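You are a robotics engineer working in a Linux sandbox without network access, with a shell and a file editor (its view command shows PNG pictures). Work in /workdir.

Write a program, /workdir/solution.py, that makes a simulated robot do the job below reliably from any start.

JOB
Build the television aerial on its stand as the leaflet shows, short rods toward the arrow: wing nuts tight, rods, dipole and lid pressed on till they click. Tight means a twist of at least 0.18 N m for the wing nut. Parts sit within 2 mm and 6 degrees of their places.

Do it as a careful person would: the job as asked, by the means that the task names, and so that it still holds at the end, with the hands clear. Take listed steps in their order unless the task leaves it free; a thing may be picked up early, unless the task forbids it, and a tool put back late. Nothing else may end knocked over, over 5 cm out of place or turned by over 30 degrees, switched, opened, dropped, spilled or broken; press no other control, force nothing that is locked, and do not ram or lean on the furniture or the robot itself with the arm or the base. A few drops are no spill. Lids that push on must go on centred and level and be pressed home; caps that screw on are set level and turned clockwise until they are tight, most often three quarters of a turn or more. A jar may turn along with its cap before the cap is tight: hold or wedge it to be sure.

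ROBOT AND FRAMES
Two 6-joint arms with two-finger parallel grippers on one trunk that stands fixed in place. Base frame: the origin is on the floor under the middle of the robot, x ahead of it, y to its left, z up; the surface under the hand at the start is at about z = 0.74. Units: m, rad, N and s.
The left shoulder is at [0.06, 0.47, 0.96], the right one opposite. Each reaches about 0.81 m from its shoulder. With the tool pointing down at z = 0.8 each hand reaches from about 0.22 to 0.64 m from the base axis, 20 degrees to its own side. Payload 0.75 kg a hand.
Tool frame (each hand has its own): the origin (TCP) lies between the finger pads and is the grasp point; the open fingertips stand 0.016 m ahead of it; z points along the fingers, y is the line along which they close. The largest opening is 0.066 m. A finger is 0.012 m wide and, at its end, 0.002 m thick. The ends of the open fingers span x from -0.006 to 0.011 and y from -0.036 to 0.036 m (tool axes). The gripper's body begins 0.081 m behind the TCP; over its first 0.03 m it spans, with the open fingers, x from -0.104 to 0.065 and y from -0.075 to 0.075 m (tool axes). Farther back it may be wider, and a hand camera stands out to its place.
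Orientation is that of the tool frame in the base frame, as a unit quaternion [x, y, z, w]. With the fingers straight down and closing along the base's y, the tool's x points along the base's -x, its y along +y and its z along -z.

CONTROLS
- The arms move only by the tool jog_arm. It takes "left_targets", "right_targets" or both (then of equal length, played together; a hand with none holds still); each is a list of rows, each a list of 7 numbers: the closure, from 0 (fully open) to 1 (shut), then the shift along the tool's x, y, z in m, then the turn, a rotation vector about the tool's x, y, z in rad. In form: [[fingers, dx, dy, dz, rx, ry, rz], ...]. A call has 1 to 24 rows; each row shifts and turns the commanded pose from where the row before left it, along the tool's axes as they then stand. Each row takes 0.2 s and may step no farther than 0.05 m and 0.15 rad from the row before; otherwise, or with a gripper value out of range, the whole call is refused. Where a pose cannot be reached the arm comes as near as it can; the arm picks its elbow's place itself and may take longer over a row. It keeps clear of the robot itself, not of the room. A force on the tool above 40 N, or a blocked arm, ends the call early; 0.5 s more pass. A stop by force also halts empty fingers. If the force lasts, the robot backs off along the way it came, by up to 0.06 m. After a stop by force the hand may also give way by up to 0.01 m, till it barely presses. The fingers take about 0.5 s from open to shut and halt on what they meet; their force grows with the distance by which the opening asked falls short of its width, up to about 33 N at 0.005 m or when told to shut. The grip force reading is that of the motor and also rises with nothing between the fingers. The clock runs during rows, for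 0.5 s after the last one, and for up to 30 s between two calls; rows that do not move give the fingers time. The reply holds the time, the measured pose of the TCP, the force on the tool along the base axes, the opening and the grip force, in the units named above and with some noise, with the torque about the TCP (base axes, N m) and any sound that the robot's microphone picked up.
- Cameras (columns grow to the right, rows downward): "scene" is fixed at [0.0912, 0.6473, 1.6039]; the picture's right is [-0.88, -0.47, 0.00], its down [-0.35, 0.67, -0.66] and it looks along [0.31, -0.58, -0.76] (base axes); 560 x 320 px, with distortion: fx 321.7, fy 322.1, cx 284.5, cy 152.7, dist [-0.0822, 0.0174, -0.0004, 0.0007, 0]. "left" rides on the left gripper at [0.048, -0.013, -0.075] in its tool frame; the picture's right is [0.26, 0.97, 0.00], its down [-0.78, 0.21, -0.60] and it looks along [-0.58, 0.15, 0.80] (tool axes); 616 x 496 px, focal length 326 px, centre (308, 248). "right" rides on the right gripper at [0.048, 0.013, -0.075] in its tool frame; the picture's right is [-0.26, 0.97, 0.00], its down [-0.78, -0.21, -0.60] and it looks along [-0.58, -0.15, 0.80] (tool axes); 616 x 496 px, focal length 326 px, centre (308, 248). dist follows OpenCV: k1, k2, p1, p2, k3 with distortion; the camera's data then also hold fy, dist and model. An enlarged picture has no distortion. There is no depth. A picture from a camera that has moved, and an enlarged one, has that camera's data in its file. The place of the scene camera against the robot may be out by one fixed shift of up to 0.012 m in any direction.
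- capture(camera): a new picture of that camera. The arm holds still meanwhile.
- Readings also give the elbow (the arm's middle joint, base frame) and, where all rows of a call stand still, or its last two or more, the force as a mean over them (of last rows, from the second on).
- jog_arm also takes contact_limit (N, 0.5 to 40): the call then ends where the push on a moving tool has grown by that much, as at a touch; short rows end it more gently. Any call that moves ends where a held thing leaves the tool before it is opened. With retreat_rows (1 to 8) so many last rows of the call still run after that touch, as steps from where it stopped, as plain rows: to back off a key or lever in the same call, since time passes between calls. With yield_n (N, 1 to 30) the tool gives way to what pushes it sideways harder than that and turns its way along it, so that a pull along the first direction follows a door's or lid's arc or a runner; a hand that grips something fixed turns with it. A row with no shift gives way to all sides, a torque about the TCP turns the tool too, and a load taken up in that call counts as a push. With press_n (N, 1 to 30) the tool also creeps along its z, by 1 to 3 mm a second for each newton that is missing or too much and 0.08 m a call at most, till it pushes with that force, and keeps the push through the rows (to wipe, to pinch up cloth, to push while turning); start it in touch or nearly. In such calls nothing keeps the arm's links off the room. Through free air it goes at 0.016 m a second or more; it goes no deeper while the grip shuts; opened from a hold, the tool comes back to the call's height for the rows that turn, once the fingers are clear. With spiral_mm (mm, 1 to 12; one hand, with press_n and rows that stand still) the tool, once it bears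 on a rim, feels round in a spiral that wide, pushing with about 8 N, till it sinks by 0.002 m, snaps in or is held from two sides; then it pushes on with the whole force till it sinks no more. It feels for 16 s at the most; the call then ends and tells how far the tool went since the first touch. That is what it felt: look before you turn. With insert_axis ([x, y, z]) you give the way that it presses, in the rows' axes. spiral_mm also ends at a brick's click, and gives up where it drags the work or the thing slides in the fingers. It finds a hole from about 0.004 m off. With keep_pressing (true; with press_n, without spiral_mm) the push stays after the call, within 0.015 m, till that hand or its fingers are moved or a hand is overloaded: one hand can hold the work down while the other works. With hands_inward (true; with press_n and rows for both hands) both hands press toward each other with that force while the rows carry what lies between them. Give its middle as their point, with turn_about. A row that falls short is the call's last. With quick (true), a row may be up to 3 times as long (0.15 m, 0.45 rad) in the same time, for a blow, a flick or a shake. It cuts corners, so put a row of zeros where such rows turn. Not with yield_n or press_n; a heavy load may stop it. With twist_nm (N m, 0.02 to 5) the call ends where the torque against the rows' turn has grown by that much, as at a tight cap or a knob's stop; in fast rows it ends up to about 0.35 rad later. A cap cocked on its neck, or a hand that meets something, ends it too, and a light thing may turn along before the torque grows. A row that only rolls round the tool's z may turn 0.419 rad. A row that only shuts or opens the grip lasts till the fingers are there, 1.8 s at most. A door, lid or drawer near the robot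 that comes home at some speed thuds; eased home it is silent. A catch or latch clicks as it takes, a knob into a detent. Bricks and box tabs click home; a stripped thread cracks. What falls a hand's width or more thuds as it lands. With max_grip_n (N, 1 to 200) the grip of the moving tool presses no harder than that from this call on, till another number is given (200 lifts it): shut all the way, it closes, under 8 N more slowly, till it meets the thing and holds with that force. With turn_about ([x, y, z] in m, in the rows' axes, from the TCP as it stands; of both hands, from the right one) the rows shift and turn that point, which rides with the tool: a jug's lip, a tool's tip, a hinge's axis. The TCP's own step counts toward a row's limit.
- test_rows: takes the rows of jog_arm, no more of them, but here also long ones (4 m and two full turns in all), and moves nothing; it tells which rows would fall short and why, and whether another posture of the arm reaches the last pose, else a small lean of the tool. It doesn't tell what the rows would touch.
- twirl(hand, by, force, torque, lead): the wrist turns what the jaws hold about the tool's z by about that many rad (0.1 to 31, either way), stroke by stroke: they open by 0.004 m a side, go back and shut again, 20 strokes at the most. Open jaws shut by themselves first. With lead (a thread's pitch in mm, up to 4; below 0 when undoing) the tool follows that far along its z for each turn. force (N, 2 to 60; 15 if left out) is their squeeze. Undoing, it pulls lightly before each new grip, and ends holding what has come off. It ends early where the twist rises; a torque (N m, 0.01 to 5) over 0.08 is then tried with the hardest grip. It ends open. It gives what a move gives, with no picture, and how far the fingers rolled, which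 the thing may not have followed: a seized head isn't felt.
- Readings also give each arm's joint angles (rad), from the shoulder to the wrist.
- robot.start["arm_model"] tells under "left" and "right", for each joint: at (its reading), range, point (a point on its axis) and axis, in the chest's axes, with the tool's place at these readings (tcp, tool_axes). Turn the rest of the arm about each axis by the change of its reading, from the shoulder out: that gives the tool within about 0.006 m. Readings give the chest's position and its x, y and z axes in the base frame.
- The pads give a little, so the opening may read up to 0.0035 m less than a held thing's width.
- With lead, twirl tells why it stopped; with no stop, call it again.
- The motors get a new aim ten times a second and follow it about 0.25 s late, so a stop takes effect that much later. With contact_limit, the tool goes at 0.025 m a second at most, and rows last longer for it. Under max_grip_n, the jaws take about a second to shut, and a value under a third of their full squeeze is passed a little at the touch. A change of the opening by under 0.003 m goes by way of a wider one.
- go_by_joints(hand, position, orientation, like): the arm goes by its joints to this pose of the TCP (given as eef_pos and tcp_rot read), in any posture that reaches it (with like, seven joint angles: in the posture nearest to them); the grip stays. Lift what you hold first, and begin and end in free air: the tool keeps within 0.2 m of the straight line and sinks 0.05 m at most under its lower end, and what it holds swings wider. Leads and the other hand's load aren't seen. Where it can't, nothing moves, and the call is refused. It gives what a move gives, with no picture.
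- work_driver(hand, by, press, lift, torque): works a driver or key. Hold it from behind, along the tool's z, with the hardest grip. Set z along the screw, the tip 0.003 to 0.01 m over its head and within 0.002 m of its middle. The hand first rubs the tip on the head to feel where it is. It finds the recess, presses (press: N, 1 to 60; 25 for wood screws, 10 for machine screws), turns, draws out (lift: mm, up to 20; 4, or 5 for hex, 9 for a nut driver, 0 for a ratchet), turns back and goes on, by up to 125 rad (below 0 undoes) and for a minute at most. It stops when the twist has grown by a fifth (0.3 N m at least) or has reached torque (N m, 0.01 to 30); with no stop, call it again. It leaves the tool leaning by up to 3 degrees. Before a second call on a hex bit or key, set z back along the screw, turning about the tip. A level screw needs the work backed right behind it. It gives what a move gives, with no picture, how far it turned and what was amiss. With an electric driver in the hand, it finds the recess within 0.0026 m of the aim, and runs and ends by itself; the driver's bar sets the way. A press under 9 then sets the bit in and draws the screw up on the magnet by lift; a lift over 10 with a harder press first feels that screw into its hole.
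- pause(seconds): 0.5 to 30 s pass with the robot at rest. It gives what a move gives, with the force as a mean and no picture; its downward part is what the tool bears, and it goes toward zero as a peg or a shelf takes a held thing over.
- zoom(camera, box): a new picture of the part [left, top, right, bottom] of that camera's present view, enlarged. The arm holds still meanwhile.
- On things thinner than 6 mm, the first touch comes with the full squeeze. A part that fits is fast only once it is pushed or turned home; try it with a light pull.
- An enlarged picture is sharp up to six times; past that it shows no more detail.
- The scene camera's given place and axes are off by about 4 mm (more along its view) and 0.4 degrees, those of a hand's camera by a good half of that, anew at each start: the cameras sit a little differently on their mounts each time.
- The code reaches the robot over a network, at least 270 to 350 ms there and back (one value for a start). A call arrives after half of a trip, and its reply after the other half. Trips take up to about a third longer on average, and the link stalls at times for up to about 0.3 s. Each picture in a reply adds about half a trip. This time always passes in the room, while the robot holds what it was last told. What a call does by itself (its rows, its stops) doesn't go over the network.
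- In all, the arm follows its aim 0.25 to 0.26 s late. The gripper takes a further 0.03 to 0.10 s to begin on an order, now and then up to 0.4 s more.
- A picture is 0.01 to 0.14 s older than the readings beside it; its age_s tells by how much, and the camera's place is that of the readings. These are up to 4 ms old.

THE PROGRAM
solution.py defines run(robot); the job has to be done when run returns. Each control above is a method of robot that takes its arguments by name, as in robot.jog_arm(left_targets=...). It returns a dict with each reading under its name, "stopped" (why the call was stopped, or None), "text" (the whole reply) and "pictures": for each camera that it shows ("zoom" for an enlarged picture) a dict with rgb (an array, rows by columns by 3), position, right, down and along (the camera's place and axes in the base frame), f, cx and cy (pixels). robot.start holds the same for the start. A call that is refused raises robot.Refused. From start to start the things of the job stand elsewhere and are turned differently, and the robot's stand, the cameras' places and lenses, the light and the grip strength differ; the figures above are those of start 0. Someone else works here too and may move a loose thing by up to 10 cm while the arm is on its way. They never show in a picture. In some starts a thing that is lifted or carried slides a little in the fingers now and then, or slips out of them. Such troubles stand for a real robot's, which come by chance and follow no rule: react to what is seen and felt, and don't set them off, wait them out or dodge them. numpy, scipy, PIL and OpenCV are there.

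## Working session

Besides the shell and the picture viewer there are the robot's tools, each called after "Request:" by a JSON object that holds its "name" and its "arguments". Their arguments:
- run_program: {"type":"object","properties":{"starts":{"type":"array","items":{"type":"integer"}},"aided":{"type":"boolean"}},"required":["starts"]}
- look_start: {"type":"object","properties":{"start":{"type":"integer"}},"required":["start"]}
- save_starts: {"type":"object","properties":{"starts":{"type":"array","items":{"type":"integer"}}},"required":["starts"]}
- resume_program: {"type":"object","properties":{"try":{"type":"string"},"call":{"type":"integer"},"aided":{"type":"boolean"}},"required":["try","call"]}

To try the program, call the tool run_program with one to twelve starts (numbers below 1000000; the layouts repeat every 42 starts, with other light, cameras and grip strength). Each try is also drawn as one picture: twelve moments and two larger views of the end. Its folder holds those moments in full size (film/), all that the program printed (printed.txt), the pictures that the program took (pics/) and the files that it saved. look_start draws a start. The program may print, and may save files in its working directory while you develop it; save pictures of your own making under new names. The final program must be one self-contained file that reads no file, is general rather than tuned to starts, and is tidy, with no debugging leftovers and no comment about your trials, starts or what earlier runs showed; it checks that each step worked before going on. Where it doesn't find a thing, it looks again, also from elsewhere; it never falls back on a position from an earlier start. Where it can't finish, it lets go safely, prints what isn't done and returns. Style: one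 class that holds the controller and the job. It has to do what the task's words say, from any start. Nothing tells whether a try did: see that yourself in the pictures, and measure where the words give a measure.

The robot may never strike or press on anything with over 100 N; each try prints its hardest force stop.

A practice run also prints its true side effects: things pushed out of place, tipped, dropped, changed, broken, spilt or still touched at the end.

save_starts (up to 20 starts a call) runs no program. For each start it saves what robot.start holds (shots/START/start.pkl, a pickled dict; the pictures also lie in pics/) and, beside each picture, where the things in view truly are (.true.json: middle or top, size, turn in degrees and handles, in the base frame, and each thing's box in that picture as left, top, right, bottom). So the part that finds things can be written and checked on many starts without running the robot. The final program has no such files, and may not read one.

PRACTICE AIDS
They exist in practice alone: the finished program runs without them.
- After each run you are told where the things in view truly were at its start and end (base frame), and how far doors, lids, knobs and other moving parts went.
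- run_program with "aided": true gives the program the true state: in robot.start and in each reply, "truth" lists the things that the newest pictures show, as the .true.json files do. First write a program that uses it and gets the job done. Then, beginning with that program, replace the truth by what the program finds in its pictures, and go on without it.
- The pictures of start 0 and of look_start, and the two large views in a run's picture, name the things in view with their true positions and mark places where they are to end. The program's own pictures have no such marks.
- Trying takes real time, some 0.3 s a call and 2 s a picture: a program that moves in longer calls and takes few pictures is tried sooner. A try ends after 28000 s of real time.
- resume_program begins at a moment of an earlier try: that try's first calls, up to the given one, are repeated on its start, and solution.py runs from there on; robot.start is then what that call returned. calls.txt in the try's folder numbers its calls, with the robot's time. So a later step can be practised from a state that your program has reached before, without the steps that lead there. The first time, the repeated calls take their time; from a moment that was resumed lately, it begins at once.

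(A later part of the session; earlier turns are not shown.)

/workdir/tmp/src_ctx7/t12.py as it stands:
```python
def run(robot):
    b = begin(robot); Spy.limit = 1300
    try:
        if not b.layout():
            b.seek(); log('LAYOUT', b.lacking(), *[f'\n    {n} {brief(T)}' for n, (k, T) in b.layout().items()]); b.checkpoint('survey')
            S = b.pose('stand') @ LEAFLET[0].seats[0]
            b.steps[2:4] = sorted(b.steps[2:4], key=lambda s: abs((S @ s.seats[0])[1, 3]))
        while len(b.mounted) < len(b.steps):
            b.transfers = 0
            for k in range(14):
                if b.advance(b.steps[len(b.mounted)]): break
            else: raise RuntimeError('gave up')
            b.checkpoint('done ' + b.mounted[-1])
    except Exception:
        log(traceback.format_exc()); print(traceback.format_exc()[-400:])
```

```bash
cd /workdir; cat src/i_job.py
```

```text
    # ---- taking and setting down
    def look(self, hand, names, **slacks):
        """Takes a picture and fits the named parts in it. Returns those that were found."""
        view = self.picture(hand)
        return [name for name in names if self.locate(view, name, slacks.get(name))]

    def neighbours(self, point, reach, without=()):
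        """The parts within reach of a point, the nearest first."""
        gaps = {name: distance(SHAPES[kind], move(inv(T), point[None]), reach) for name, (kind, T) in self.layout().items() if name not in without}
        return sorted((name for name in gaps if gaps[name] < reach), key=gaps.get)

    def widest(self, T, least, points):
        """The widest opening of the fingers that leaves them room at T."""
        return next((width for width in (OPENING, 0.05, 0.036) if width > least and hand_room(T, width, points) > 0.006), least)

    def holds(self, hand):
        return self.width(hand) > 0.004

    def take(self, name, way):
        """Picks a part up, unless it turns out to lie otherwise than was thought."""
        hand, planned = way.hand, self.pose(name)
        self.park(OTHER[hand])
        goal = lambda back=0.0: backed(self.pose(name) @ way.G, back)
        self.travel(hand, self.joints_for(hand, goal(0.048)), self.widest(goal(0.048), way.opening, self.obstacles(self.layout())))
        self.loosen(name, spread(1, 1, 0.5, 1, 1, 2))
        others = self.neighbours(planned[:3, 3], 0.07, [name])[:3]
        if name not in self.look(hand, [name] + others, **{name: spread(8, 8, 4, 8, 8, 8)}):
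            return self.forget(name)
        self.ground(name)
        change = offset(planned, self.pose(name))
        log('take', name, hand, 'change', mm(change), 'opening', round(way.opening, 3), 'lean', round(lean(goal()) / DEG))  # dev
        if (norm(change[3:]) > 7 * DEG or self.joints_for(hand, goal(), -0.02) is None
                or hand_room(goal(), way.opening, self.obstacles(self.layout(), name)) < -0.0005):
            return
        self.glide(hand, goal(0.018), closure=1 - way.opening / OPENING)
        self.loosen(name, spread(0.5, 0.5, 0.2, 0.5, 0.5, 1))
        if not self.look(hand, [name], **{name: spread(4, 4, 2, 4, 4, 4)}):
            self.forget(name)
            raise RuntimeError(f'the {name} is not to be seen from close by')
        self.glide(hand, goal(0.008))
        self.settle(hand, goal(0.008), 0.0015)
        self.glide(hand, goal())
        log('   grasp error', mm(offset(goal(), self.pose(hand))))  # dev
        self.set_fingers(hand, 0)
        state(self, hand, 'gripped')  # dev
        self.attach(name, hand)
        self.loosen(name, spread(0.8, 0.8, 0.8, 3, 3, 3))
        self.squeeze(hand, name, way)
        self.grip[hand] = way.grip
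        if not -0.005 < self.width(hand) - way.grip.width < 0.0025:
            self.let_go(hand, way.opening)
            self.forget(name)
            way.grip.cost += 1
            raise RuntimeError(f'the fingers have missed the {name}')
        self.glide(hand, lifted(self.pose(hand), 0.008))
        self.check_hold(hand)

    def squeeze(self, hand, name, way):
        """Takes in that the jaws have turned and centred the part."""
        node = self.nodes[name]
        line = node.T[:3, :3] @ way.grip.G[:3, 1]
        node.T = turned(node.T, np.cross(line, [0, 1, 0]), PAD)
        node.T[1, 3] -= move(node.T @ way.grip.G, PAD)[1]

    def let_go(self, hand, width, parent=None):
        """Opens the fingers that far and draws them back."""
        name = self.load(hand)
        self.relax(hand)
        self.attach(name, parent)
        self.loosen(name, spread(1, 1, 1.5, 2, 2, 2))
        self.set_fingers(hand, min(width, OPENING))
        self.glide(hand, backed(self.pose(hand), 0.04))

    def check_hold(self, hand):
        if not self.holds(hand):
            raise RuntimeError(f'the {self.load(hand)} has slipped out')

    def sight(self, hand, others, slack):
        """Takes a picture of the held part and of the parts it goes on. True if it shows the first of those."""
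        view, name = self.picture(hand), self.load(hand)
        if name and not (self.locate(view, name, slack) or self.locate(view, name, spread(10, 10, 10, 12, 25, 12))):
            raise RuntimeError(f'the {name} is not to be seen in the fingers')
        if others and not self.match(view, others[0]):
            self.loosen('stand', 4 * SLIDING)
        return view if [other for other in others if self.locate(view, other)][:1] == others[:1] else None

    def hover(self, hand, goal, heights, others):
        """Brings a held part over its goal, looking on the way down, and from the side if it hides what lies below."""
        name, heights = self.load(hand), [h for h in heights if self.joints_for(hand, goal(h), 0.02) is not None]
        if not heights:
            raise RuntimeError(f'the place for the {name} is out of reach')
        sides, seen = (0.03, -0.03, 0) if name == 'boom' and others else (0, 0.025, -0.025), False
        for side in sides:
            if self.joints_for(hand, goal(heights[0]) @ shift(y=side), 0.02) is not None:
                self.travel(hand, self.joints_for(hand, goal(heights[0]) @ shift(y=side)))
                self.check_hold(hand)
                seen = self.sight(hand, others, spread(6, 6, 6, 8, 8, 8)) or seen
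                log('   doubt', others and mm(self.doubt(name, others[0])))  # dev
                if not others or (seen and name != 'boom' and self.doubt(name, others[0])[:2].max() < 0.0008):
                    break
        if not seen:
            self.shifted = True
            raise RuntimeError(f'the {others[0]} is not where it was')
        if side:
            self.travel(hand, self.joints_for(hand, goal(heights[0])))
        for height in heights[1:]:
            self.glide(hand, goal(height))
            self.check_hold(hand)
            self.sight(hand, others, spread(3, 3, 3, 5, 5, 5))

    def set_down(self, hand):
        """Sets the held part down on its stage, or on the best free place."""
        name, stage = self.load(hand), self.stage
        kind, now = self.nodes[name].kind, self.obstacles(self.layout(), name)
        self.stage, self.mountable = None, False
        if stage is None:
            step = next(step for step in self.steps[len(self.mounted):] if step.kind == kind)
            seatings = self.seatings(step, self.pose(step.on), now) if step is self.steps[len(self.mounted)] else []
            stage = self.staging(kind, hand, inv(self.nodes[name].T), self.grip[hand].width, now, now, seatings)
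        if stage is None:
            raise RuntimeError(f'there is no free place for the {name}')
        def goal(height):
            return lifted(stage.T, height + MAT - lowest(SHAPES[kind], stage.T)) @ inv(self.nodes[name].T)
        self.hover(hand, goal, (0.015,), [])
        self.glide(hand, goal(0.004))
        self.glide(hand, goal(-0.002), 0.003)
        self.let_go(hand, self.grip[hand].width + 0.008)
        self.transfers += 1
        if tilt(inv(stage.T) @ stage.lands) > 0.05 or tilt(stage.lands) > 0.1:
            self.forget(name)
        else:
            self.nodes[name].T = frame(rz(heading(self.pose(name))), (*self.pose(name)[:2, 3], stage.lands[2, 3]))

    # ---- screwing
    def stroke(self, hand, middle, end, width, **options):
        """Sets the fingers and then rolls them about their middle to that angle. Returns why that was stopped, if it was.

        Only open fingers are brought back on their line: what holds others off it would fling them the other way."""
        start = offset(middle, self.pose(hand))[5]
        path = self.through(hand, [rolled(middle, a) for a in np.linspace(start, end, int(abs(end - start) / 0.4) + 2)], np.inf)
        aims = [self.aim[hand]] + self.aims_along(hand, path[1:], None if self.width(hand) > CLEAR - 0.005 else path[0])
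        return self.call('jog_arm', **self.rows(hand, aims, 1 - width / OPENING), quick=True, **options)['stopped']

    def twist(self, hand):
        """The torque with which the wrist turns clockwise."""
        return -float(self.pose(hand)[:3, 2] @ self.reply[hand + '_ft_torque'])

    def find_nut(self, view, name, step):
        """Looks for a nut on its stud. Returns how far it is above its seat, or None."""
        seat, fits, doubt = lifted(step.seats[0], -step.thread), [], spread(0.8, 0.8, 2.5, 1, 1, 12)
        for height, yaw in itertools.product((0.001, 0.0045), np.arange(6) * np.pi / 6):
            T = seat @ frame(rz(yaw), (0, 0, height))
            self.add(name, step.on, T, doubt)
            fits.append((self.match(view, name, tries=0), T))
        found, T = max(fits, key=lambda item: item[0].score if item[0] else 0)
        self.add(name, step.on, T, doubt)
        return offset(seat, self.nodes[name].T)[2] if found and self.locate(view, name, tries=0) else None

    def spin(self, hand, name, middle):
        """Turns a nut by its wings, half a turn a stroke. True if it has become tight."""
        angle = lambda: offset(middle, self.pose(hand))[5]
        astray = lambda: norm(offset(rolled(middle, angle()), self.pose(hand))[:2])
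        self.stroke(hand, middle, wrap(heading(inv(middle) @ self.pose(name) @ frame(DOWN)), np.pi), CLEAR)
        for k in range(22):
            if angle() > STROKE / 2 - 0.3:
                self.stroke(hand, middle, angle() - STROKE, CLEAR)
                state(self, hand, f'   back off {mm(offset(rolled(middle, angle()), self.pose(hand)))}')  # dev
            stopped = self.stroke(hand, middle, STROKE / 2, DRIVE, twist_nm=0.25)
            state(self, hand, f'stroke {k} twist {self.twist(hand):.2f} off {mm(offset(rolled(middle, angle()), self.pose(hand)))}')  # dev
            while stopped and 'torque' in stopped and angle() < STROKE / 2 + 0.1 and astray() < 0.006:
                self.stroke(hand, middle, angle() + 0.11, CLENCH)
                state(self, hand, f'tighten twist {self.twist(hand):.2f} at {angle():.2f} off {mm(offset(rolled(middle, angle()), self.pose(hand)))}')  # dev
                if self.twist(hand) > 0.4:
                    return True
            if astray() > 0.007:
                break
        return False

    def screw(self, name, step):
        """Screws a nut that sits on its stud down till it is tight. False if it has come off."""
        seat, tight = lambda: (self.pose(step.on) @ lifted(step.seats[0], -step.thread))[:3, 3], False
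        others = self.fixture(step, seat())
        way = min(filter(None, (turning_way(hand, seat(), self.obstacles(self.layout(), name)) for hand in HANDS)), key=lambda way: way.cost)
        hand, planned = way.hand, seat()
        log('SCREW', name, hand, 'cost', round(way.cost, 1), 'room', round(way.room * 1e3, 1), 'lean', round(lean(way.T) / DEG))  # dev
        middle = lambda: shift(*(seat() - planned)) @ way.T
        goal = lambda back=0.0: backed(rolled(middle(), 0), back)
        self.park(OTHER[hand])
        for _ in range(5):
            self.travel(hand, self.joints_for(hand, goal(0.03)), CLEAR)
            self.loosen('stand', 3 * SLIDING)
            view = self.sight(hand, others, None)
            if view is None:
                self.shifted = True
                raise RuntimeError(f'the {step.on} is not where it was')
            height = self.find_nut(view, name, step)
            log('NUT', name, height and round(height * 1e3, 1), tight); show_truth(self, hand, 'nut', 'stand')  # dev
            if height is None or (tight and height < 0.0025):
                return height is not None
            self.glide(hand, goal(0.012))
            self.look(hand, others + [name])
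            self.glide(hand, goal(0.003))
            self.settle(hand, goal(0.003), 0.001)
            self.glide(hand, goal())
            tight = self.spin(hand, name, middle())
            self.relax(hand)
            self.set_fingers(hand, CLEAR)
            self.glide(hand, backed(self.pose(hand), 0.03))
        raise RuntimeError(f'the {name} does not get tight')

    # ---- mounting
    def fixture(self, step, point):
        """The parts by which the place of a step is told."""
        near = [name for name in self.neighbours(point, 0.05) if name in self.mounted or name == 'stand']
        return [step.on] + [name for name in near if name != step.on][:3]

    def lower(self, hand, goal, height, first):
        """Lowers a held part step by step until it bears on something, or is below its seat.

        Near a touch the shoulder does it: whether that sticks or slips, the part stays on its line."""
        stalls = 0
        while stalls < 3 and height() > -0.005:
            before = height()
            if 0.005 < before < first - 0.006:
                self.glide(hand, goal(max(before - 0.009, 0.002)))
            else:
                self.ease(hand, goal(min(before - 0.003, max(first - 0.002, before - 0.005))), [1, 3, 4, 5])
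            state(self, hand, f'lower {mm(offset(goal(0) @ self.nodes[self.load(hand)].T, self.pose(self.load(hand))))}')  # dev
            stalls = stalls + 1 if before - height() < 0.001 else 0
            if self.bearing(hand) > 7 or self.clicked:
                return

    def press(self, hand):
        """Presses down harder and harder until there is a click."""
        for _ in range(8):
            if self.clicked or self.bearing(hand) > 24:
                return
            self.push(hand, 4)
            state(self, hand, 'push')  # dev

    def insert(self, hand, step, seat, others):
        """Brings a part that hovers over its seat down on it. Where it is blocked, it tries the places round about.

        A nut drops so little that it is first set beside the hole, to feel how high the stud is."""
        name, tip = self.load(hand), self.tip(hand)
        height = lambda: offset(self.pose(step.on) @ seat, self.pose(name))[2]
        level = lambda: move(forward(hand, self.q[hand]), tip)[2]
        beside = [0.005 * (inv(self.pose(step.on) @ seat) @ self.pose(hand))[:2, 1]] if step.thread else []
        rim, self.clicked = None, False
        for k, aside in enumerate(beside + list(PECKS)):
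            goal = lambda z: self.pose(step.on) @ seat @ shift(*aside, z) @ inv(self.nodes[name].T)
            self.settle(hand, goal(step.first + 0.005), 0.001 if beside and not k else 0.0005)
            self.lower(hand, goal, height, step.first)
            if step.clicks and (k or height() < step.first - 0.003):
                self.press(hand)
            log('PECK', name, aside * 1e3, mm(offset(self.pose(step.on) @ seat, self.pose(name))), self.clicked, rim and round((rim - level()) * 1e3, 1)); show_truth(self, hand, step.kind, above=0.8)  # dev
            rim = rim or level()
            if self.clicked or (rim - level() > 0.0014 if step.thread else height() < (0.001 if step.clicks else 0.0055)):
                return
            if abs(height() - step.first) < 0.005 and not step.clicks:
                D = self.relative(name, step.on)[0]
                self.tie(name, step.on, lifted(D, step.first - height()), spread(1e3, 1e3, 0.5 if step.thread else 1.5, 1e3, 1e3, 1e3))
            self.relax(hand)
            self.glide(hand, lifted(self.pose(hand), step.first + 0.008 - min(height(), step.first)))
            self.check_hold(hand)
            self.glide(hand, self.pose(step.on) @ seat @ shift(z=step.first + 0.006) @ inv(self.nodes[name].T))
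            self.loosen('stand', SLIDING / 2)
            self.loosen(name, spread(0.3, 0.3, 0.3, 1, 1, 0.5))
            self.sight(hand, others, spread(3, 3, 3, 5, 5, 5))
        raise RuntimeError(f'the {name} does not go on')

    def mount(self, hand, step):
        """Puts the held part on its seat and lets go of it."""
        name, width = self.load(hand), self.grip[hand].width
        others, points = self.fixture(step, (self.pose(step.on) @ step.seats[0])[:3, 3]), self.obstacles(self.layout(), name)
        cost, seat = seat_option(hand, inv(self.nodes[name].T), width, step, self.pose(step.on), points)
        log('mount', name, hand, 'cost', round(cost, 1), others)  # dev
        if cost == np.inf:
            cost, seat = seat_option(hand, self.grip[hand].G, width, step, self.pose(step.on), points)
        def goal(height):
            return lifted(self.pose(step.on) @ seat, height) @ inv(self.nodes[name].T)
        self.loosen('stand', SLIDING)
        self.hover(hand, goal, step.first + np.array([0.025, 0.007]), others)
        log('   doubt', mm(self.doubt(name, step.on)), 'lean', round(lean(self.pose(hand)) / DEG), 'room', hand_room(goal(0), width, self.obstacles(self.layout(), name)), 'in hand', mm(offset(inv(self.grip[hand].G), self.nodes[name].T)))  # dev
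        self.checkpoint('hover ' + name)  # dev
        self.mountable = False
        if self.joints_for(hand, goal(0), -0.02) is None or hand_room(goal(0), width, self.obstacles(self.layout(), name)) < -0.004:
            raise RuntimeError(f'the {name} sits badly in the fingers')
        self.insert(hand, step, seat, others)
        self.placed = Rec(name=name, hand=hand, seat=seat, clicked=self.clicked)
        self.let_go(hand, width + 0.008, step.on)
        self.checkpoint('set ' + name)  # dev

    def seated(self, placed, step):
        """Looks whether a part that was let go sits on its seat."""
        hand, name = placed.hand, placed.name
        others = self.fixture(step, (self.pose(step.on) @ placed.seat)[:3, 3])
        self.set_fingers(hand, self.widest(self.pose(hand), self.grip[hand].width + 0.008, self.obstacles(self.layout())))
        self.add(name, step.on, placed.seat, spread(1, 1, 2, 2, 2, 2))
        self.loosen('stand', 2 * SLIDING)
        found = self.look(hand, others + [name], **{name: spread(4, 4, 6, 6, 6, 6)})
        off = offset(placed.seat, self.nodes[name].T)
        log('PLACED', name, name in found, mm(off), placed.clicked); show_truth(self, hand, step.kind, above=0.8)  # dev
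        return placed.clicked or (name in found and norm(off[:2]) < 0.003 and off[2] < 0.005 and norm(off[3:]) < 6 * DEG)

    def secure(self, step):
        """Finishes the step whose part was let go on its seat, or notes that the part has come off."""
        placed = self.placed
        done = self.screw(placed.name, step) if step.thread else self.seated(placed, step)
        self.placed = None
        if not done:
            self.forget(placed.name)
            raise RuntimeError(f'the {placed.name} has not stayed on its seat')
        if not step.thread:
            self.tie(placed.name, step.on, placed.seat, spread(0.4, 0.4, 0.4, 0.7, 0.7, 0.7))
        self.mounted.append(placed.name)
        self.checkpoint('done ' + placed.name)  # dev

    # ---- the job
    def fetch(self, step):
        """Takes up a part for a step, or one that has to be moved first."""
        name, way = self.best_way(step)
        if way is None:
            self.forget(name)
            raise RuntimeError(f'there is no way to take the {name}')
        log('WAY', name, way.hand, round(way.cost, 1), 'staged' if way.stage else 'direct', way.skew)  # dev
        for other in self.layout() if way.stage is None else ():
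            aside = other not in self.mounted + ['stand', name] and self.cleared.count(other) < 3 and self.clearing(other, name)
            if aside:
                name, way = other, aside
                self.cleared.append(other)
                log('CLEARING', name, way.hand, way.skew)  # dev
                break
        self.stage, self.mountable = way.stage, way.stage is None
        self.take(name, way)

    def advance(self, step):
        """Takes the next action toward a step."""
        hand = next(filter(self.load, HANDS), None)
        if hand and not self.holds(hand):
            self.forget(self.load(hand))
        elif self.shifted:
            self.find_stand()
        elif hand and self.mountable:
            self.mount(hand, step)
        elif hand:
            self.set_down(hand)
        elif self.placed:
            self.secure(step)
        elif self.lost_at is not None or not self.loose(step.kind):
            self.seek(step.kind)
        else:
            self.fetch(step)

    def withdraw(self):
        """Takes each hand straight up from whatever it may touch."""
        for hand in HANDS:
            if self.clearance(hand, self.q[hand], self.surroundings(hand)) < 0.01:
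                self.relax(hand)
                for goal in (lifted(self.pose(hand), 0.025), backed(self.pose(hand), 0.025)):
                    if self.joints_for(hand, goal) is not None:
                        self.glide(hand, goal)
                        break

    def attempt(self, action, *arguments):
        """Does an action; after a setback the hands draw back. True if it went well."""
        try:
            action(*arguments)
            return True
        except Exception as setback:
            log('SETBACK', repr(setback), '' if type(setback) is RuntimeError else traceback.format_exc())  # dev
            print('setback:', setback)
            if action != self.withdraw:
                self.attempt(self.withdraw)
            return False

    def complete(self, step):
        """Keeps at a step until it is done, or has gone wrong too often."""
        count, setbacks, self.transfers = len(self.mounted), 0, 0
        for _ in range(60):
            setbacks += not self.attempt(self.advance, step)
            if len(self.mounted) > count or setbacks > 8:
                break
        return len(self.mounted) > count
```

```bash
cd /workdir; cat src/f_core.py; cat src/z_dev.py; cat src/t12.py
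```

```text
# ---------------------------------------------------------------- the controller and the job
JOINT_ERRORS = np.array([[0.014, 0.016, 0.02, 0.028, 0.034, 0.034], [0, 0.0015, 0.003, 0.02, 0.02, 0], [0.003] * 6, [0.003] * 6])
WOBBLE = spread(0.8, 0.8, 0.8, 0.18, 0.18, 0.12)
FIT_NOISE = spread(0.12, 0.12, 0.12, 0.1, 0.1, 0.1)
MAT_NOISE = spread(3, 5, 4, 0.5, 0.5, 0.4)
SAG = np.array([0, 0.025, 0.004, 0, 0.002, 0])
PLAY = np.array([0.0024, 0.019, 0.006, 0.0015, 0.003, 0.0024])
STIFFNESS = np.array([300.0, 530, 300, 100, 130, 30])
SLIDING = spread(1, 1, 0.1, 0.03, 0.03, 0.3)
PECKS = np.array([(0, 0), (0, 0), (0, -1), (0, 1), (-1, 0), (1, 0), (-1, -1), (1, 1), (1, -1), (-1, 1)]) * 1.2 * MM


class AerialBuilder:
    def __init__(self, robot):
        self.robot, self.reply = robot, robot.start
        self.q = {hand: read_joints(robot.start, hand) for hand in HANDS}
        self.aim = {hand: self.q[hand].copy() for hand in HANDS}
        self.play = {hand: np.zeros(6) for hand in HANDS}
        self.closure, self.grip = dict.fromkeys(HANDS, 0.0), dict.fromkeys(HANDS)
        self.lens = {hand: inv(read_pose(robot.start, hand)) @ camera_pose(robot.start['pictures'][hand]) for hand in HANDS}
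        self.nodes, self.P = {}, np.zeros((0, 0))
        self.steps, self.mounted, self.cleared, self.transfers = list(LEAFLET), [], [], 0
        self.stage = self.placed = self.lost_at = None
        self.mountable = self.shifted = self.clicked = False
        self.add('mat', None, shift(0.48, 0, MAT), spread(50, 80, 0.3, 0.03, 0.03, 0.5))
        for hand in HANDS:
            self.add(hand + ' base', None, frame(None, SHOULDER[hand]), spread(3, 3, 3, 0.35, 0.35, 0.2))
            self.add(hand + ' arm', hand + ' base', None, JOINT_ERRORS.ravel() + 1e-9, hand=hand, errors=np.zeros((4, 6)))
            self.add(hand + ' wrist', hand + ' arm', np.eye(4), spread(1.2, 1.2, 1.2, 0.3, 0.3, 0.5))
            self.add(hand, hand + ' wrist', np.eye(4), WOBBLE)
            self.add(hand + ' camera', hand, self.lens[hand], spread(1.7, 1.7, 3.2, 0.25, 0.25, 0.25))
            self.find_fingers(hand, make_view(robot.start['pictures'][hand]))

    # ---- the filter: a tree of frames with one covariance
    def add(self, name, parent, T, deviations, **more):
        """Enters a frame, or starts it anew, at T in its parent."""
        size, count = len(self.P), len(deviations)
        at = self.nodes[name].at if name in self.nodes else slice(size, size + count)
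        if at.stop > size:
            self.P = np.pad(self.P, (0, count))
        self.P[at], self.P[:, at] = 0, 0
        self.P[at, at] = np.diag(np.square(deviations))
        kept = vars(self.nodes[name]) if name in self.nodes else {'kind': None}
        self.nodes[name] = Rec(**{**kept, 'parent': parent, 'T': T, 'at': at, **more})

    def joint_errors(self, hand, q):
        terms = np.array([np.ones(6), gravity_load(hand, q), np.sin(q), np.cos(q)])
        return (terms * self.nodes[hand + ' arm'].errors).sum(0), terms

    def chain(self, name):
        """A frame's pose in the base frame, and how each entry of the state nudges it."""
        if name is None:
            return np.eye(4), np.zeros((6, len(self.P)))
        node = self.nodes[name]
        T, J = self.chain(node.parent)
        step, own = node.T, np.eye(6)
        if step is None:
            errors, terms = self.joint_errors(node.hand, self.q[node.hand])
            q = self.q[node.hand] + errors
            step = shift(*-SHOULDER[node.hand]) @ forward(node.hand, q)
            own = np.tile(jacobian(node.hand, q), 4) * terms.ravel()
        J = adjoint(step) @ J
        J[:, node.at] += own
        return T @ step, J

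    def pose(self, name):
        node = self.nodes[name]
        if node.T is None:
            return self.chain(name)[0]
        return node.T if node.parent is None else self.pose(node.parent) @ node.T

    def relative(self, name, base):
        (T, J), (B, K) = self.chain(name), self.chain(base)
        D = inv(B) @ T
        return D, J - adjoint(D) @ K

    def doubt(self, name, base=None):
        J = self.relative(name, base)[1]
        return np.sqrt(np.diag(J @ self.P @ J.T))

    def update(self, J, H, pull):
        """Takes in a measurement of the nudge J, given by its information H and information vector."""
        gain = self.P @ J.T @ np.linalg.inv(np.eye(len(H)) + H @ J @ self.P @ J.T)
        change = gain @ pull
        self.P -= gain @ H @ J @ self.P
        self.P = (self.P + self.P.T) / 2
        for node in self.nodes.values():
            if node.T is None:
                node.errors = node.errors + change[node.at].reshape(4, 6)
            else:
                node.T = nudge(node.T, change[node.at])

    def absorb(self, J, cover, found, noise=FIT_NOISE):
        damp = np.linalg.inv(np.eye(6) + found.H @ np.diag(noise ** 2))
        self.update(J, damp @ found.H, damp @ (found.H + np.linalg.inv(cover)) @ found.away)

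    def tie(self, name, base, T, deviations):
        """Takes in that a frame lies at T in another, within deviations along T's axes."""
        D, J = self.relative(name, base)
        H = np.diag(1 / np.square(deviations))
        self.update(J, H, H @ offset(D, T))

    def loosen(self, name, deviations):
        at = self.nodes[name].at
        self.P[at, at] += np.diag(np.square(deviations))

    def attach(self, name, parent):
        node = self.nodes[name]
        node.T, J = self.relative(name, parent)
        node.parent = parent
        self.P[node.at] = J @ self.P
        self.P[:, node.at] = self.P @ J.T

    def note_joints(self, hand, q):
        """Follows the arm to q; what the model of its errors leaves over fades along the way."""
        node, kept = self.nodes[hand], np.exp(-norm(q - self.q[hand]) / 0.8 - 0.01)
        self.q[hand], node.T = q, nudge(np.eye(4), kept * offset(np.eye(4), node.T))
        self.P[node.at] *= kept
        self.P[:, node.at] *= kept
        self.loosen(hand, WOBBLE * np.sqrt(1 - kept ** 2))

    def joints_for(self, hand, T, margin=0.0):
        """The joint readings at which the tool truly is at T, or None."""
        tool = self.nodes[hand + ' wrist'].T @ self.nodes[hand].T
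        q = inverse(hand, shift(*SHOULDER[hand]) @ inv(self.nodes[hand + ' base'].T) @ T @ inv(tool), -0.12)
        if q is not None:
            q = q - self.joint_errors(hand, q - self.nodes[hand + ' arm'].errors[0])[0]
        return q if q is not None and within_range(q, margin) else None

    # ---- looking
    def width(self, hand):
        return float(self.reply[hand + '_gripper_width'])

    def find_fingers(self, hand, view):
        """Measures the camera's place on the hand by the edges of the fingers."""
        both = assemble([p for s in (-1, 1) for p in finger_shape(s, 500 * self.width(hand))])
        C, J = self.relative(hand, hand + ' camera')
        cover = J @ self.P @ J.T
        found = search(view, both, C, cover)
        if found and found.score > 0.2:
            self.absorb(J, cover, found)

    def picture(self, hand, point=None, half=None):
        """A new view of the hand's camera; with a point (base frame), enlarged to half that far around it."""
        if point is None:
            picture = self.robot.capture(camera=hand)['pictures'][hand]
        else:
            whole = make_view(self.robot.start['pictures'][hand])
            p = move(inv(self.pose(hand + ' camera')), point)
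            reach = np.clip(whole.f * half / p[2] / whole.size[1], 1 / 11, 0.5) * whole.size
            middle = np.clip(project(whole, p), reach, whole.size - reach)
            picture = self.robot.zoom(camera=hand, box=[int(v) for v in (*(middle - reach), *(middle + reach))])['pictures']['zoom']
        self.note_joints(hand, joints_at(hand, self.q[hand], camera_pose(picture) @ inv(self.lens[hand])))
        return self.view_of(hand, picture)

    def view_of(self, hand, picture):
        view, eye = make_view(picture), inv(self.nodes[hand + ' camera'].T)
        view.hand, view.camera = hand, hand + ' camera'
        view.q, view.width = self.q[hand].copy(), self.width(hand)  # dev
        view.fingers = [(FINGERS[s], eye @ shift(y=s * self.width(hand) / 2)) for s in (-1, 1)]
        return view

    def blockers(self, view, name=None):
        """All but the named part that may stand in the way of a view."""
        eye = inv(self.pose(view.camera))
        return view.fingers + [(SHAPES[kind], eye @ T) for other, (kind, T) in self.layout().items() if other != name]

    def match(self, view, name, slack=np.zeros(6), tries=4):
        """The best fit of a part in a view, given what is known of its place and some more slack; or None."""
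        C, J = self.relative(name, view.camera)
        noise = FIT_NOISE * max(1.0, norm(C[:3, 3]) / 0.13)
        cover = J @ self.P @ J.T + np.diag(noise ** 2 + slack ** 2)
        found = search(view, SHAPES[self.nodes[name].kind], C, cover, self.blockers(view, name), tries)
        self.trace_fit(view, name, found, found is not None and found.score >= 0.25 and found.odd < 45, slack.any())  # dev
        if found is None or found.score < 0.25 or found.odd > 45:
            return None
        found.J, found.cover, found.noise = J, cover, noise
        return found

    def locate(self, view, name, slack=None, tries=4):
        """Takes in the fit of a part in a view. With slack, a clearly better fit farther away wins. Returns the fit or None."""
        found = self.match(view, name, tries=tries)
        if slack is not None:
            other = self.match(view, name, slack, 8)
            if other and (not found or other.score > (1.12 if found.odd < 12 else 1) * found.score):
                self.loosen(name, slack)
                found = other
        if found:
            self.absorb(found.J, found.cover, found, found.noise)
        return found

    # ---- moving
    def call(self, control, **arguments):
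        self.reply = getattr(self.robot, control)(**arguments)
        self.clicked |= 'click' in self.reply['text']
        for hand in HANDS:
            q = read_joints(self.reply, hand)
            if hand + '_targets' in arguments or norm(q - self.q[hand]) > 0.003:
                self.note_joints(hand, q)
            if self.reply['stopped'] and 'now the measured one' in self.reply['stopped'] and hand + '_targets' in arguments:
                self.aim[hand] = q
            elif np.abs(q - self.aim[hand])[:5].max() > 0.08:
                log('   RESYNC', hand, (q - self.aim[hand]).round(3))  # dev
                self.aim[hand] = q - SAG
        return self.reply

    def command(self, hand, aim):
        """Notes a new aim of the motors, and how far it takes up the play that friction leaves each joint."""
        self.play[hand] = np.clip(self.play[hand] + aim - self.aim[hand], -PLAY, PLAY)
        self.aim[hand] = np.array(aim)

    def rows(self, hand, aims, closure=None):
        """Rows for jog_arm that take the commanded joints through the given ones."""
        if closure is not None:
            self.closure[hand] = float(np.clip(closure, 0, 1))
        rows, T = [], forward(hand, self.aim[hand])
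        for q in aims:
            step = offset(T, forward(hand, q)).round(4)
            rows.append([self.closure[hand], *step.tolist()])
            T = nudge(T, step)
            self.command(hand, joints_at(hand, np.array(q), T))
        return {hand + '_targets': rows}

    def aims_along(self, hand, path, start=None):
        """What to command so that the joints follow a path, from a start or from where they are, in spite of their friction."""
        aims, aim, play, last = [], self.aim[hand], self.play[hand], self.q[hand] if start is None else start
        for q in path:
            take_up = (np.sign(q - last) * PLAY - play) * np.minimum(np.abs(q - last) / 0.0015, 1)
            if abs(take_up[1]) > 0.012:
                aims.append(aim + 0.8 * take_up)
            aim, play, last = aim + take_up + q - last, play + take_up, q
            aims.append(aim)
        return aims

    def line(self, hand, goal, pace):
        """Joint readings along the straight line from the tool's true pose to the goal."""
        start = self.pose(hand)
        way = offset(start, goal)
        count = int(np.ceil(max(norm(way[:3]) / pace, norm(way[3:]) / 0.08, 1e-6)))
        return self.through(hand, [nudge(start, way * (k + 1) / count) for k in range(count)])

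    def through(self, hand, poses, slight=0.014):
        """Joint readings for true poses of the tool.

        The shoulder has the most friction: where it would turn only slightly, the other joints stand in for it."""
        path = [self.joints_for(hand, T, -0.04) for T in poses]
        if any(q is None for q in path):
            raise RuntimeError('the place is out of reach')
        if np.abs(np.array(path)[:, 1] - self.q[hand][1]).max() < slight:
            for q in path:
                J = np.diag([1, 1, 1, 0.01, 0.01, 0.01]) @ adjoint(shift(*PAD)) @ jacobian(hand, q)
                q += np.insert(np.linalg.lstsq(np.delete(J, 1, 1), J[:, 1], rcond=None)[0], 1, -1) * (q[1] - self.q[hand][1])
        return path

    def follow(self, hand, path, closure=None, **options):
        """Takes the joints along a path; False if the move was stopped."""
        aims, last, longest = [], self.aim[hand], spread(140, 140, 140, 24, 24, 24) if options.get('quick') else spread(45, 45, 45, 8, 8, 8)
        for aim in self.aims_along(hand, path):
            step = offset(forward(hand, last), forward(hand, aim)) / longest
            aims += list(np.linspace(last, aim, int(max(norm(step[:3]), norm(step[3:]))) + 2)[1:])
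            last = aim
        for k in range(0, len(aims), 24):
            if self.call('jog_arm', **self.rows(hand, aims[k:k + 24], closure), **options)['stopped']:
                return False
        return True

    def glide(self, hand, goal, pace=0.012, closure=None, **options):
        """Moves the tool straight to its goal, pace metres a row."""
        return self.follow(hand, self.line(hand, goal, pace), closure, **options)

    def set_fingers(self, hand, width, **options):
        self.call('jog_arm', **self.rows(hand, [self.aim[hand]], 1 - width / OPENING), **options)

    def ease(self, hand, goal, joints):
        """A short move by those joints alone that takes the foot of the load, or the fingertips, to where the goal has them."""
        T, q = self.pose(hand), self.q[hand].copy()
        W = np.diag([1, 1, 1 if 1 in joints else 0.01, 0.01, 0.01, 0.1]) @ adjoint(frame(T[:3, :3].T)) @ adjoint(shift(*self.tip(hand)))
        q[joints] += np.linalg.lstsq((W @ jacobian(hand, q))[:, joints], W @ offset(T, goal), rcond=None)[0]
        return self.follow(hand, [q])

    def tip(self, hand):
        return self.nodes[self.load(hand)].T[:3, 3] if self.load(hand) else PAD

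    def settle(self, hand, goal, tolerance=0.0005):
        """Corrects what the last move left over sideways. The wrist does it, for it has the least friction."""
        for _ in range(4):
            error = move(goal, self.tip(hand)) - move(self.pose(hand), self.tip(hand))
            log('   settle', (error * 1e3).round(1), mm(offset(self.pose(hand), goal))[3:])  # dev
            if norm(error[:2]) < tolerance:
                return
            if norm(error[:2]) < 0.004:
                self.ease(hand, goal, [3, 4, 5])
            else:
                self.glide(hand, lifted(goal, -max(error[2], 0)))

    def bearing(self, hand):
        """The force with which the hand presses down."""
        return self.reply[hand + '_force'][2]

    def push(self, hand, force):
        """Makes the motors press down harder by that force, so that the tool does not slide sideways."""
        aim, pressure = self.aim[hand], jacobian(hand, self.q[hand])[:3].T @ (self.pose(hand)[2, :3] * -force) / STIFFNESS
        return self.call('jog_arm', **self.rows(hand, [aim + pressure / 2, aim + pressure]))

    def relax(self, hand, closure=None):
        """Takes the aim of the motors back to where the arm is."""
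        self.call('jog_arm', **self.rows(hand, [(self.aim[hand] + self.q[hand] - SAG) / 2, self.q[hand] - SAG], closure))

# ================= development only
import pickle, os, json, time, sys, traceback
np.set_printoptions(precision=2, suppress=True, linewidth=200)
KINDS = {'aerial stand': 'stand', 'aerial boom': 'boom', 'boom clamp': 'clamp', 'reflector bracket': 'bracket', 'balun board': 'balun', 'wing nut': 'nut',
         'folded dipole': 'dipole', 'dipole lid': 'lid', 'reflector rod': 'reflector', 'long director rod': 'red', 'medium director rod': 'yellow', 'short director rod': 'green'}
def log(*a):
    with open('log.txt', 'a') as f: print(f'[{Spy.count}]', *a, file=f)
def mm(x): return (np.array(x) / [MM, MM, MM, DEG, DEG, DEG]).round(1)
def brief(T): return f'{(T[:3,3]*1e3).round(1)} yaw {heading(T)/DEG:.1f} up {(T[:3,2]/DEG).round(1)[:2]}'
class Spy:
    count = 0; limit = 1e9
    def __init__(s, robot): s.r = robot; s.start = robot.start; s.Refused = robot.Refused
    def __getattr__(s, name):
        f = getattr(s.r, name)
        def g(**k):
            r = f(**k); Spy.count += 1
            if r.get('time_s', 0) > Spy.limit: raise SystemExit('time limit')
            extra = [l for l in r['text'].split('\n') if not l.startswith(('time_s', 'left_', 'right_', 'chest', 'truth', 'left joints', 'right joints', 'stops so far'))] if name not in ('capture', 'zoom') else []
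            if r.get('stopped') or extra: log('   reply', name, r.get('stopped'), [e for e in extra if e])
            with open('trace.txt', 'a') as t: print(Spy.count, name, {a: (len(v) if 'targets' in a else v) for a, v in k.items() if a not in ('like', 'position', 'orientation')}, r.get('time_s'), *[r.get(h + x) for h in HANDS if h in str(k) for x in ('_eef_pos', '_joint angles', '_force', '_ft_torque', '_gripper_width')], file=t)
            if 'truth' in r: Spy.truth = r['truth']
            return r
        return g
def overlay(view, items):
    im = ((view.rgb[..., ::-1] / 255.) ** 0.7 * 255).astype(np.uint8).copy() if not hasattr(view, 'im') else view.im
    for shape, C, bl, col in items:
        s = samples(view, shape, C, bl, 500)
        if len(s.p):
            for x, y in np.rint(image_edges(view, C, s)[0]).astype(int): im[y, x] = col
    view.im = im
    return im
def trace_fit(self, view, name, found, good, wide=False):
    if not hasattr(view, 'n'):
        view.n = Spy.count; os.makedirs('fit', exist_ok=True)
    shape = SHAPES[self.nodes[name].kind]
    C = found.C if found else inv(self.pose(view.camera)) @ self.pose(name)
    cv2.imwrite(f'fit/{view.n:04d}.jpg', overlay(view, [(shape, C, self.blockers(view, name), ((255, 0, 255) if wide else (0, 255, 255)) if good else (0, 0, 255))]), [1, 93])
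    log('  wide' if wide else '  fit', name, 'none' if not found else f'{"ok" if good else "BAD"} score {found.score:.2f} odd {found.odd:.1f} share {found.share:.2f} away {mm(found.away)}')
AerialBuilder.trace_fit = trace_fit
def checkpoint(self, tag):
    os.makedirs('state', exist_ok=True)
    d = {k: v for k, v in vars(self).items() if k != 'robot'}; d['_start'] = self.robot.start; d['_count'] = Spy.count
    pickle.dump(d, open(f'state/{Spy.count:04d}_{tag}.pkl', 'wb')); log('CHECKPOINT', tag, 't', self.reply['time_s'], 'cpu', round(time.process_time()), 'wall', time.strftime('%H:%M:%S'))
AerialBuilder.checkpoint = checkpoint
def revive(robot, path):
    d = pickle.load(open(path, 'rb')); b = AerialBuilder.__new__(AerialBuilder)
    spy = Spy(robot); spy.start = d.pop('_start'); Spy.count = d.pop('_count'); vars(b).update(d); b.robot = spy
    return b
def begin(robot):
    if robot.start.get('time_s', 1) > 0 or 'left_eef_pos' not in robot.start:
        paths = open('/workdir/src/resume.txt').read().strip().split('\n')
        gap = lambda p: abs(pickle.load(open(p, 'rb'))['reply']['time_s'] - robot.start.get('time_s', 0))
        return revive(robot, min(paths, key=gap))
    return AerialBuilder(Spy(robot))
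def true_pose(t):
    kind = KINDS[t['name']]; c = SHAPES[kind].corners; mid = (c.min(0) + c.max(0)) / 2
    if kind == 'balun': mid[2] = 0.01
    return kind, frame(rz(t['yaw'] * DEG), t['centre']) @ shift(*-mid)
def from_truth(self, things):
    n = {}
    for t in things:
        kind, T = true_pose(t); n[kind] = n.get(kind, 0) + 1
        self.add(f'{kind} {n[kind]}' if kind in ('nut', *ROD_LENGTHS) else kind, None, T, spread(1, 1, 0.5, 0.2, 0.2, 0.6), kind=kind)
def show_truth(self, hand, *kinds, above=0.):
    if 'truth' not in self.robot.start: return
    r = self.robot.capture(camera='scene')
    for t in ([] if 'truth' not in r else r['truth']['things'] if isinstance(r['truth'], dict) else r['truth']):
        if KINDS.get(t['name']) in kinds and t['centre'][2] > above: log('   TRUTH', {k: v for k, v in t.items() if k not in ('box', 'size')})

def state(b, hand, tag=''):
    r = b.reply
    log(tag, 'F', r[hand + '_force'], 'M', r[hand + '_ft_torque'], 'w', r[hand + '_gripper_width'], r[hand + '_gripper_force'], 'lag', ((b.q[hand] - b.aim[hand]) * 1e3).round(0), 'tool', (b.pose(hand)[:3, 3] * 1e3).round(1))

def dump_views(self, views):
    pickle.dump(dict(shots=[dict(rgb=v.rgb, f=v.f, c=v.c, hand=v.hand, q=v.q, width=v.width, close=v.close, truth=[]) for v in views], start=self.robot.start), open('survey.pkl', 'wb'))
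AerialBuilder.dump_views = dump_views
def run(robot):
    b = begin(robot); Spy.limit = LIMIT
    for k, v in dict(cleared=[], stage=None, placed=None, mountable=True, shifted=False).items(): vars(b).setdefault(k, v)
    try:
        if not b.layout():
            b.seek(); log('LAYOUT', b.lacking(), *[f'\n    {n} {brief(T)}' for n, (k, T) in b.layout().items()]); b.checkpoint('survey')
            S = b.pose('stand') @ LEAFLET[0].seats[0]
            b.steps[2:4] = sorted(b.steps[2:4], key=lambda s: abs((S @ s.seats[0])[1, 3]))
        while len(b.mounted) < min(len(b.steps), UPTO):
            if not b.complete(b.steps[len(b.mounted)]): log('GAVE UP'); break
    except BaseException:
        log(traceback.format_exc()); print(traceback.format_exc()[-400:])
LIMIT, UPTO = 2000, 99
```

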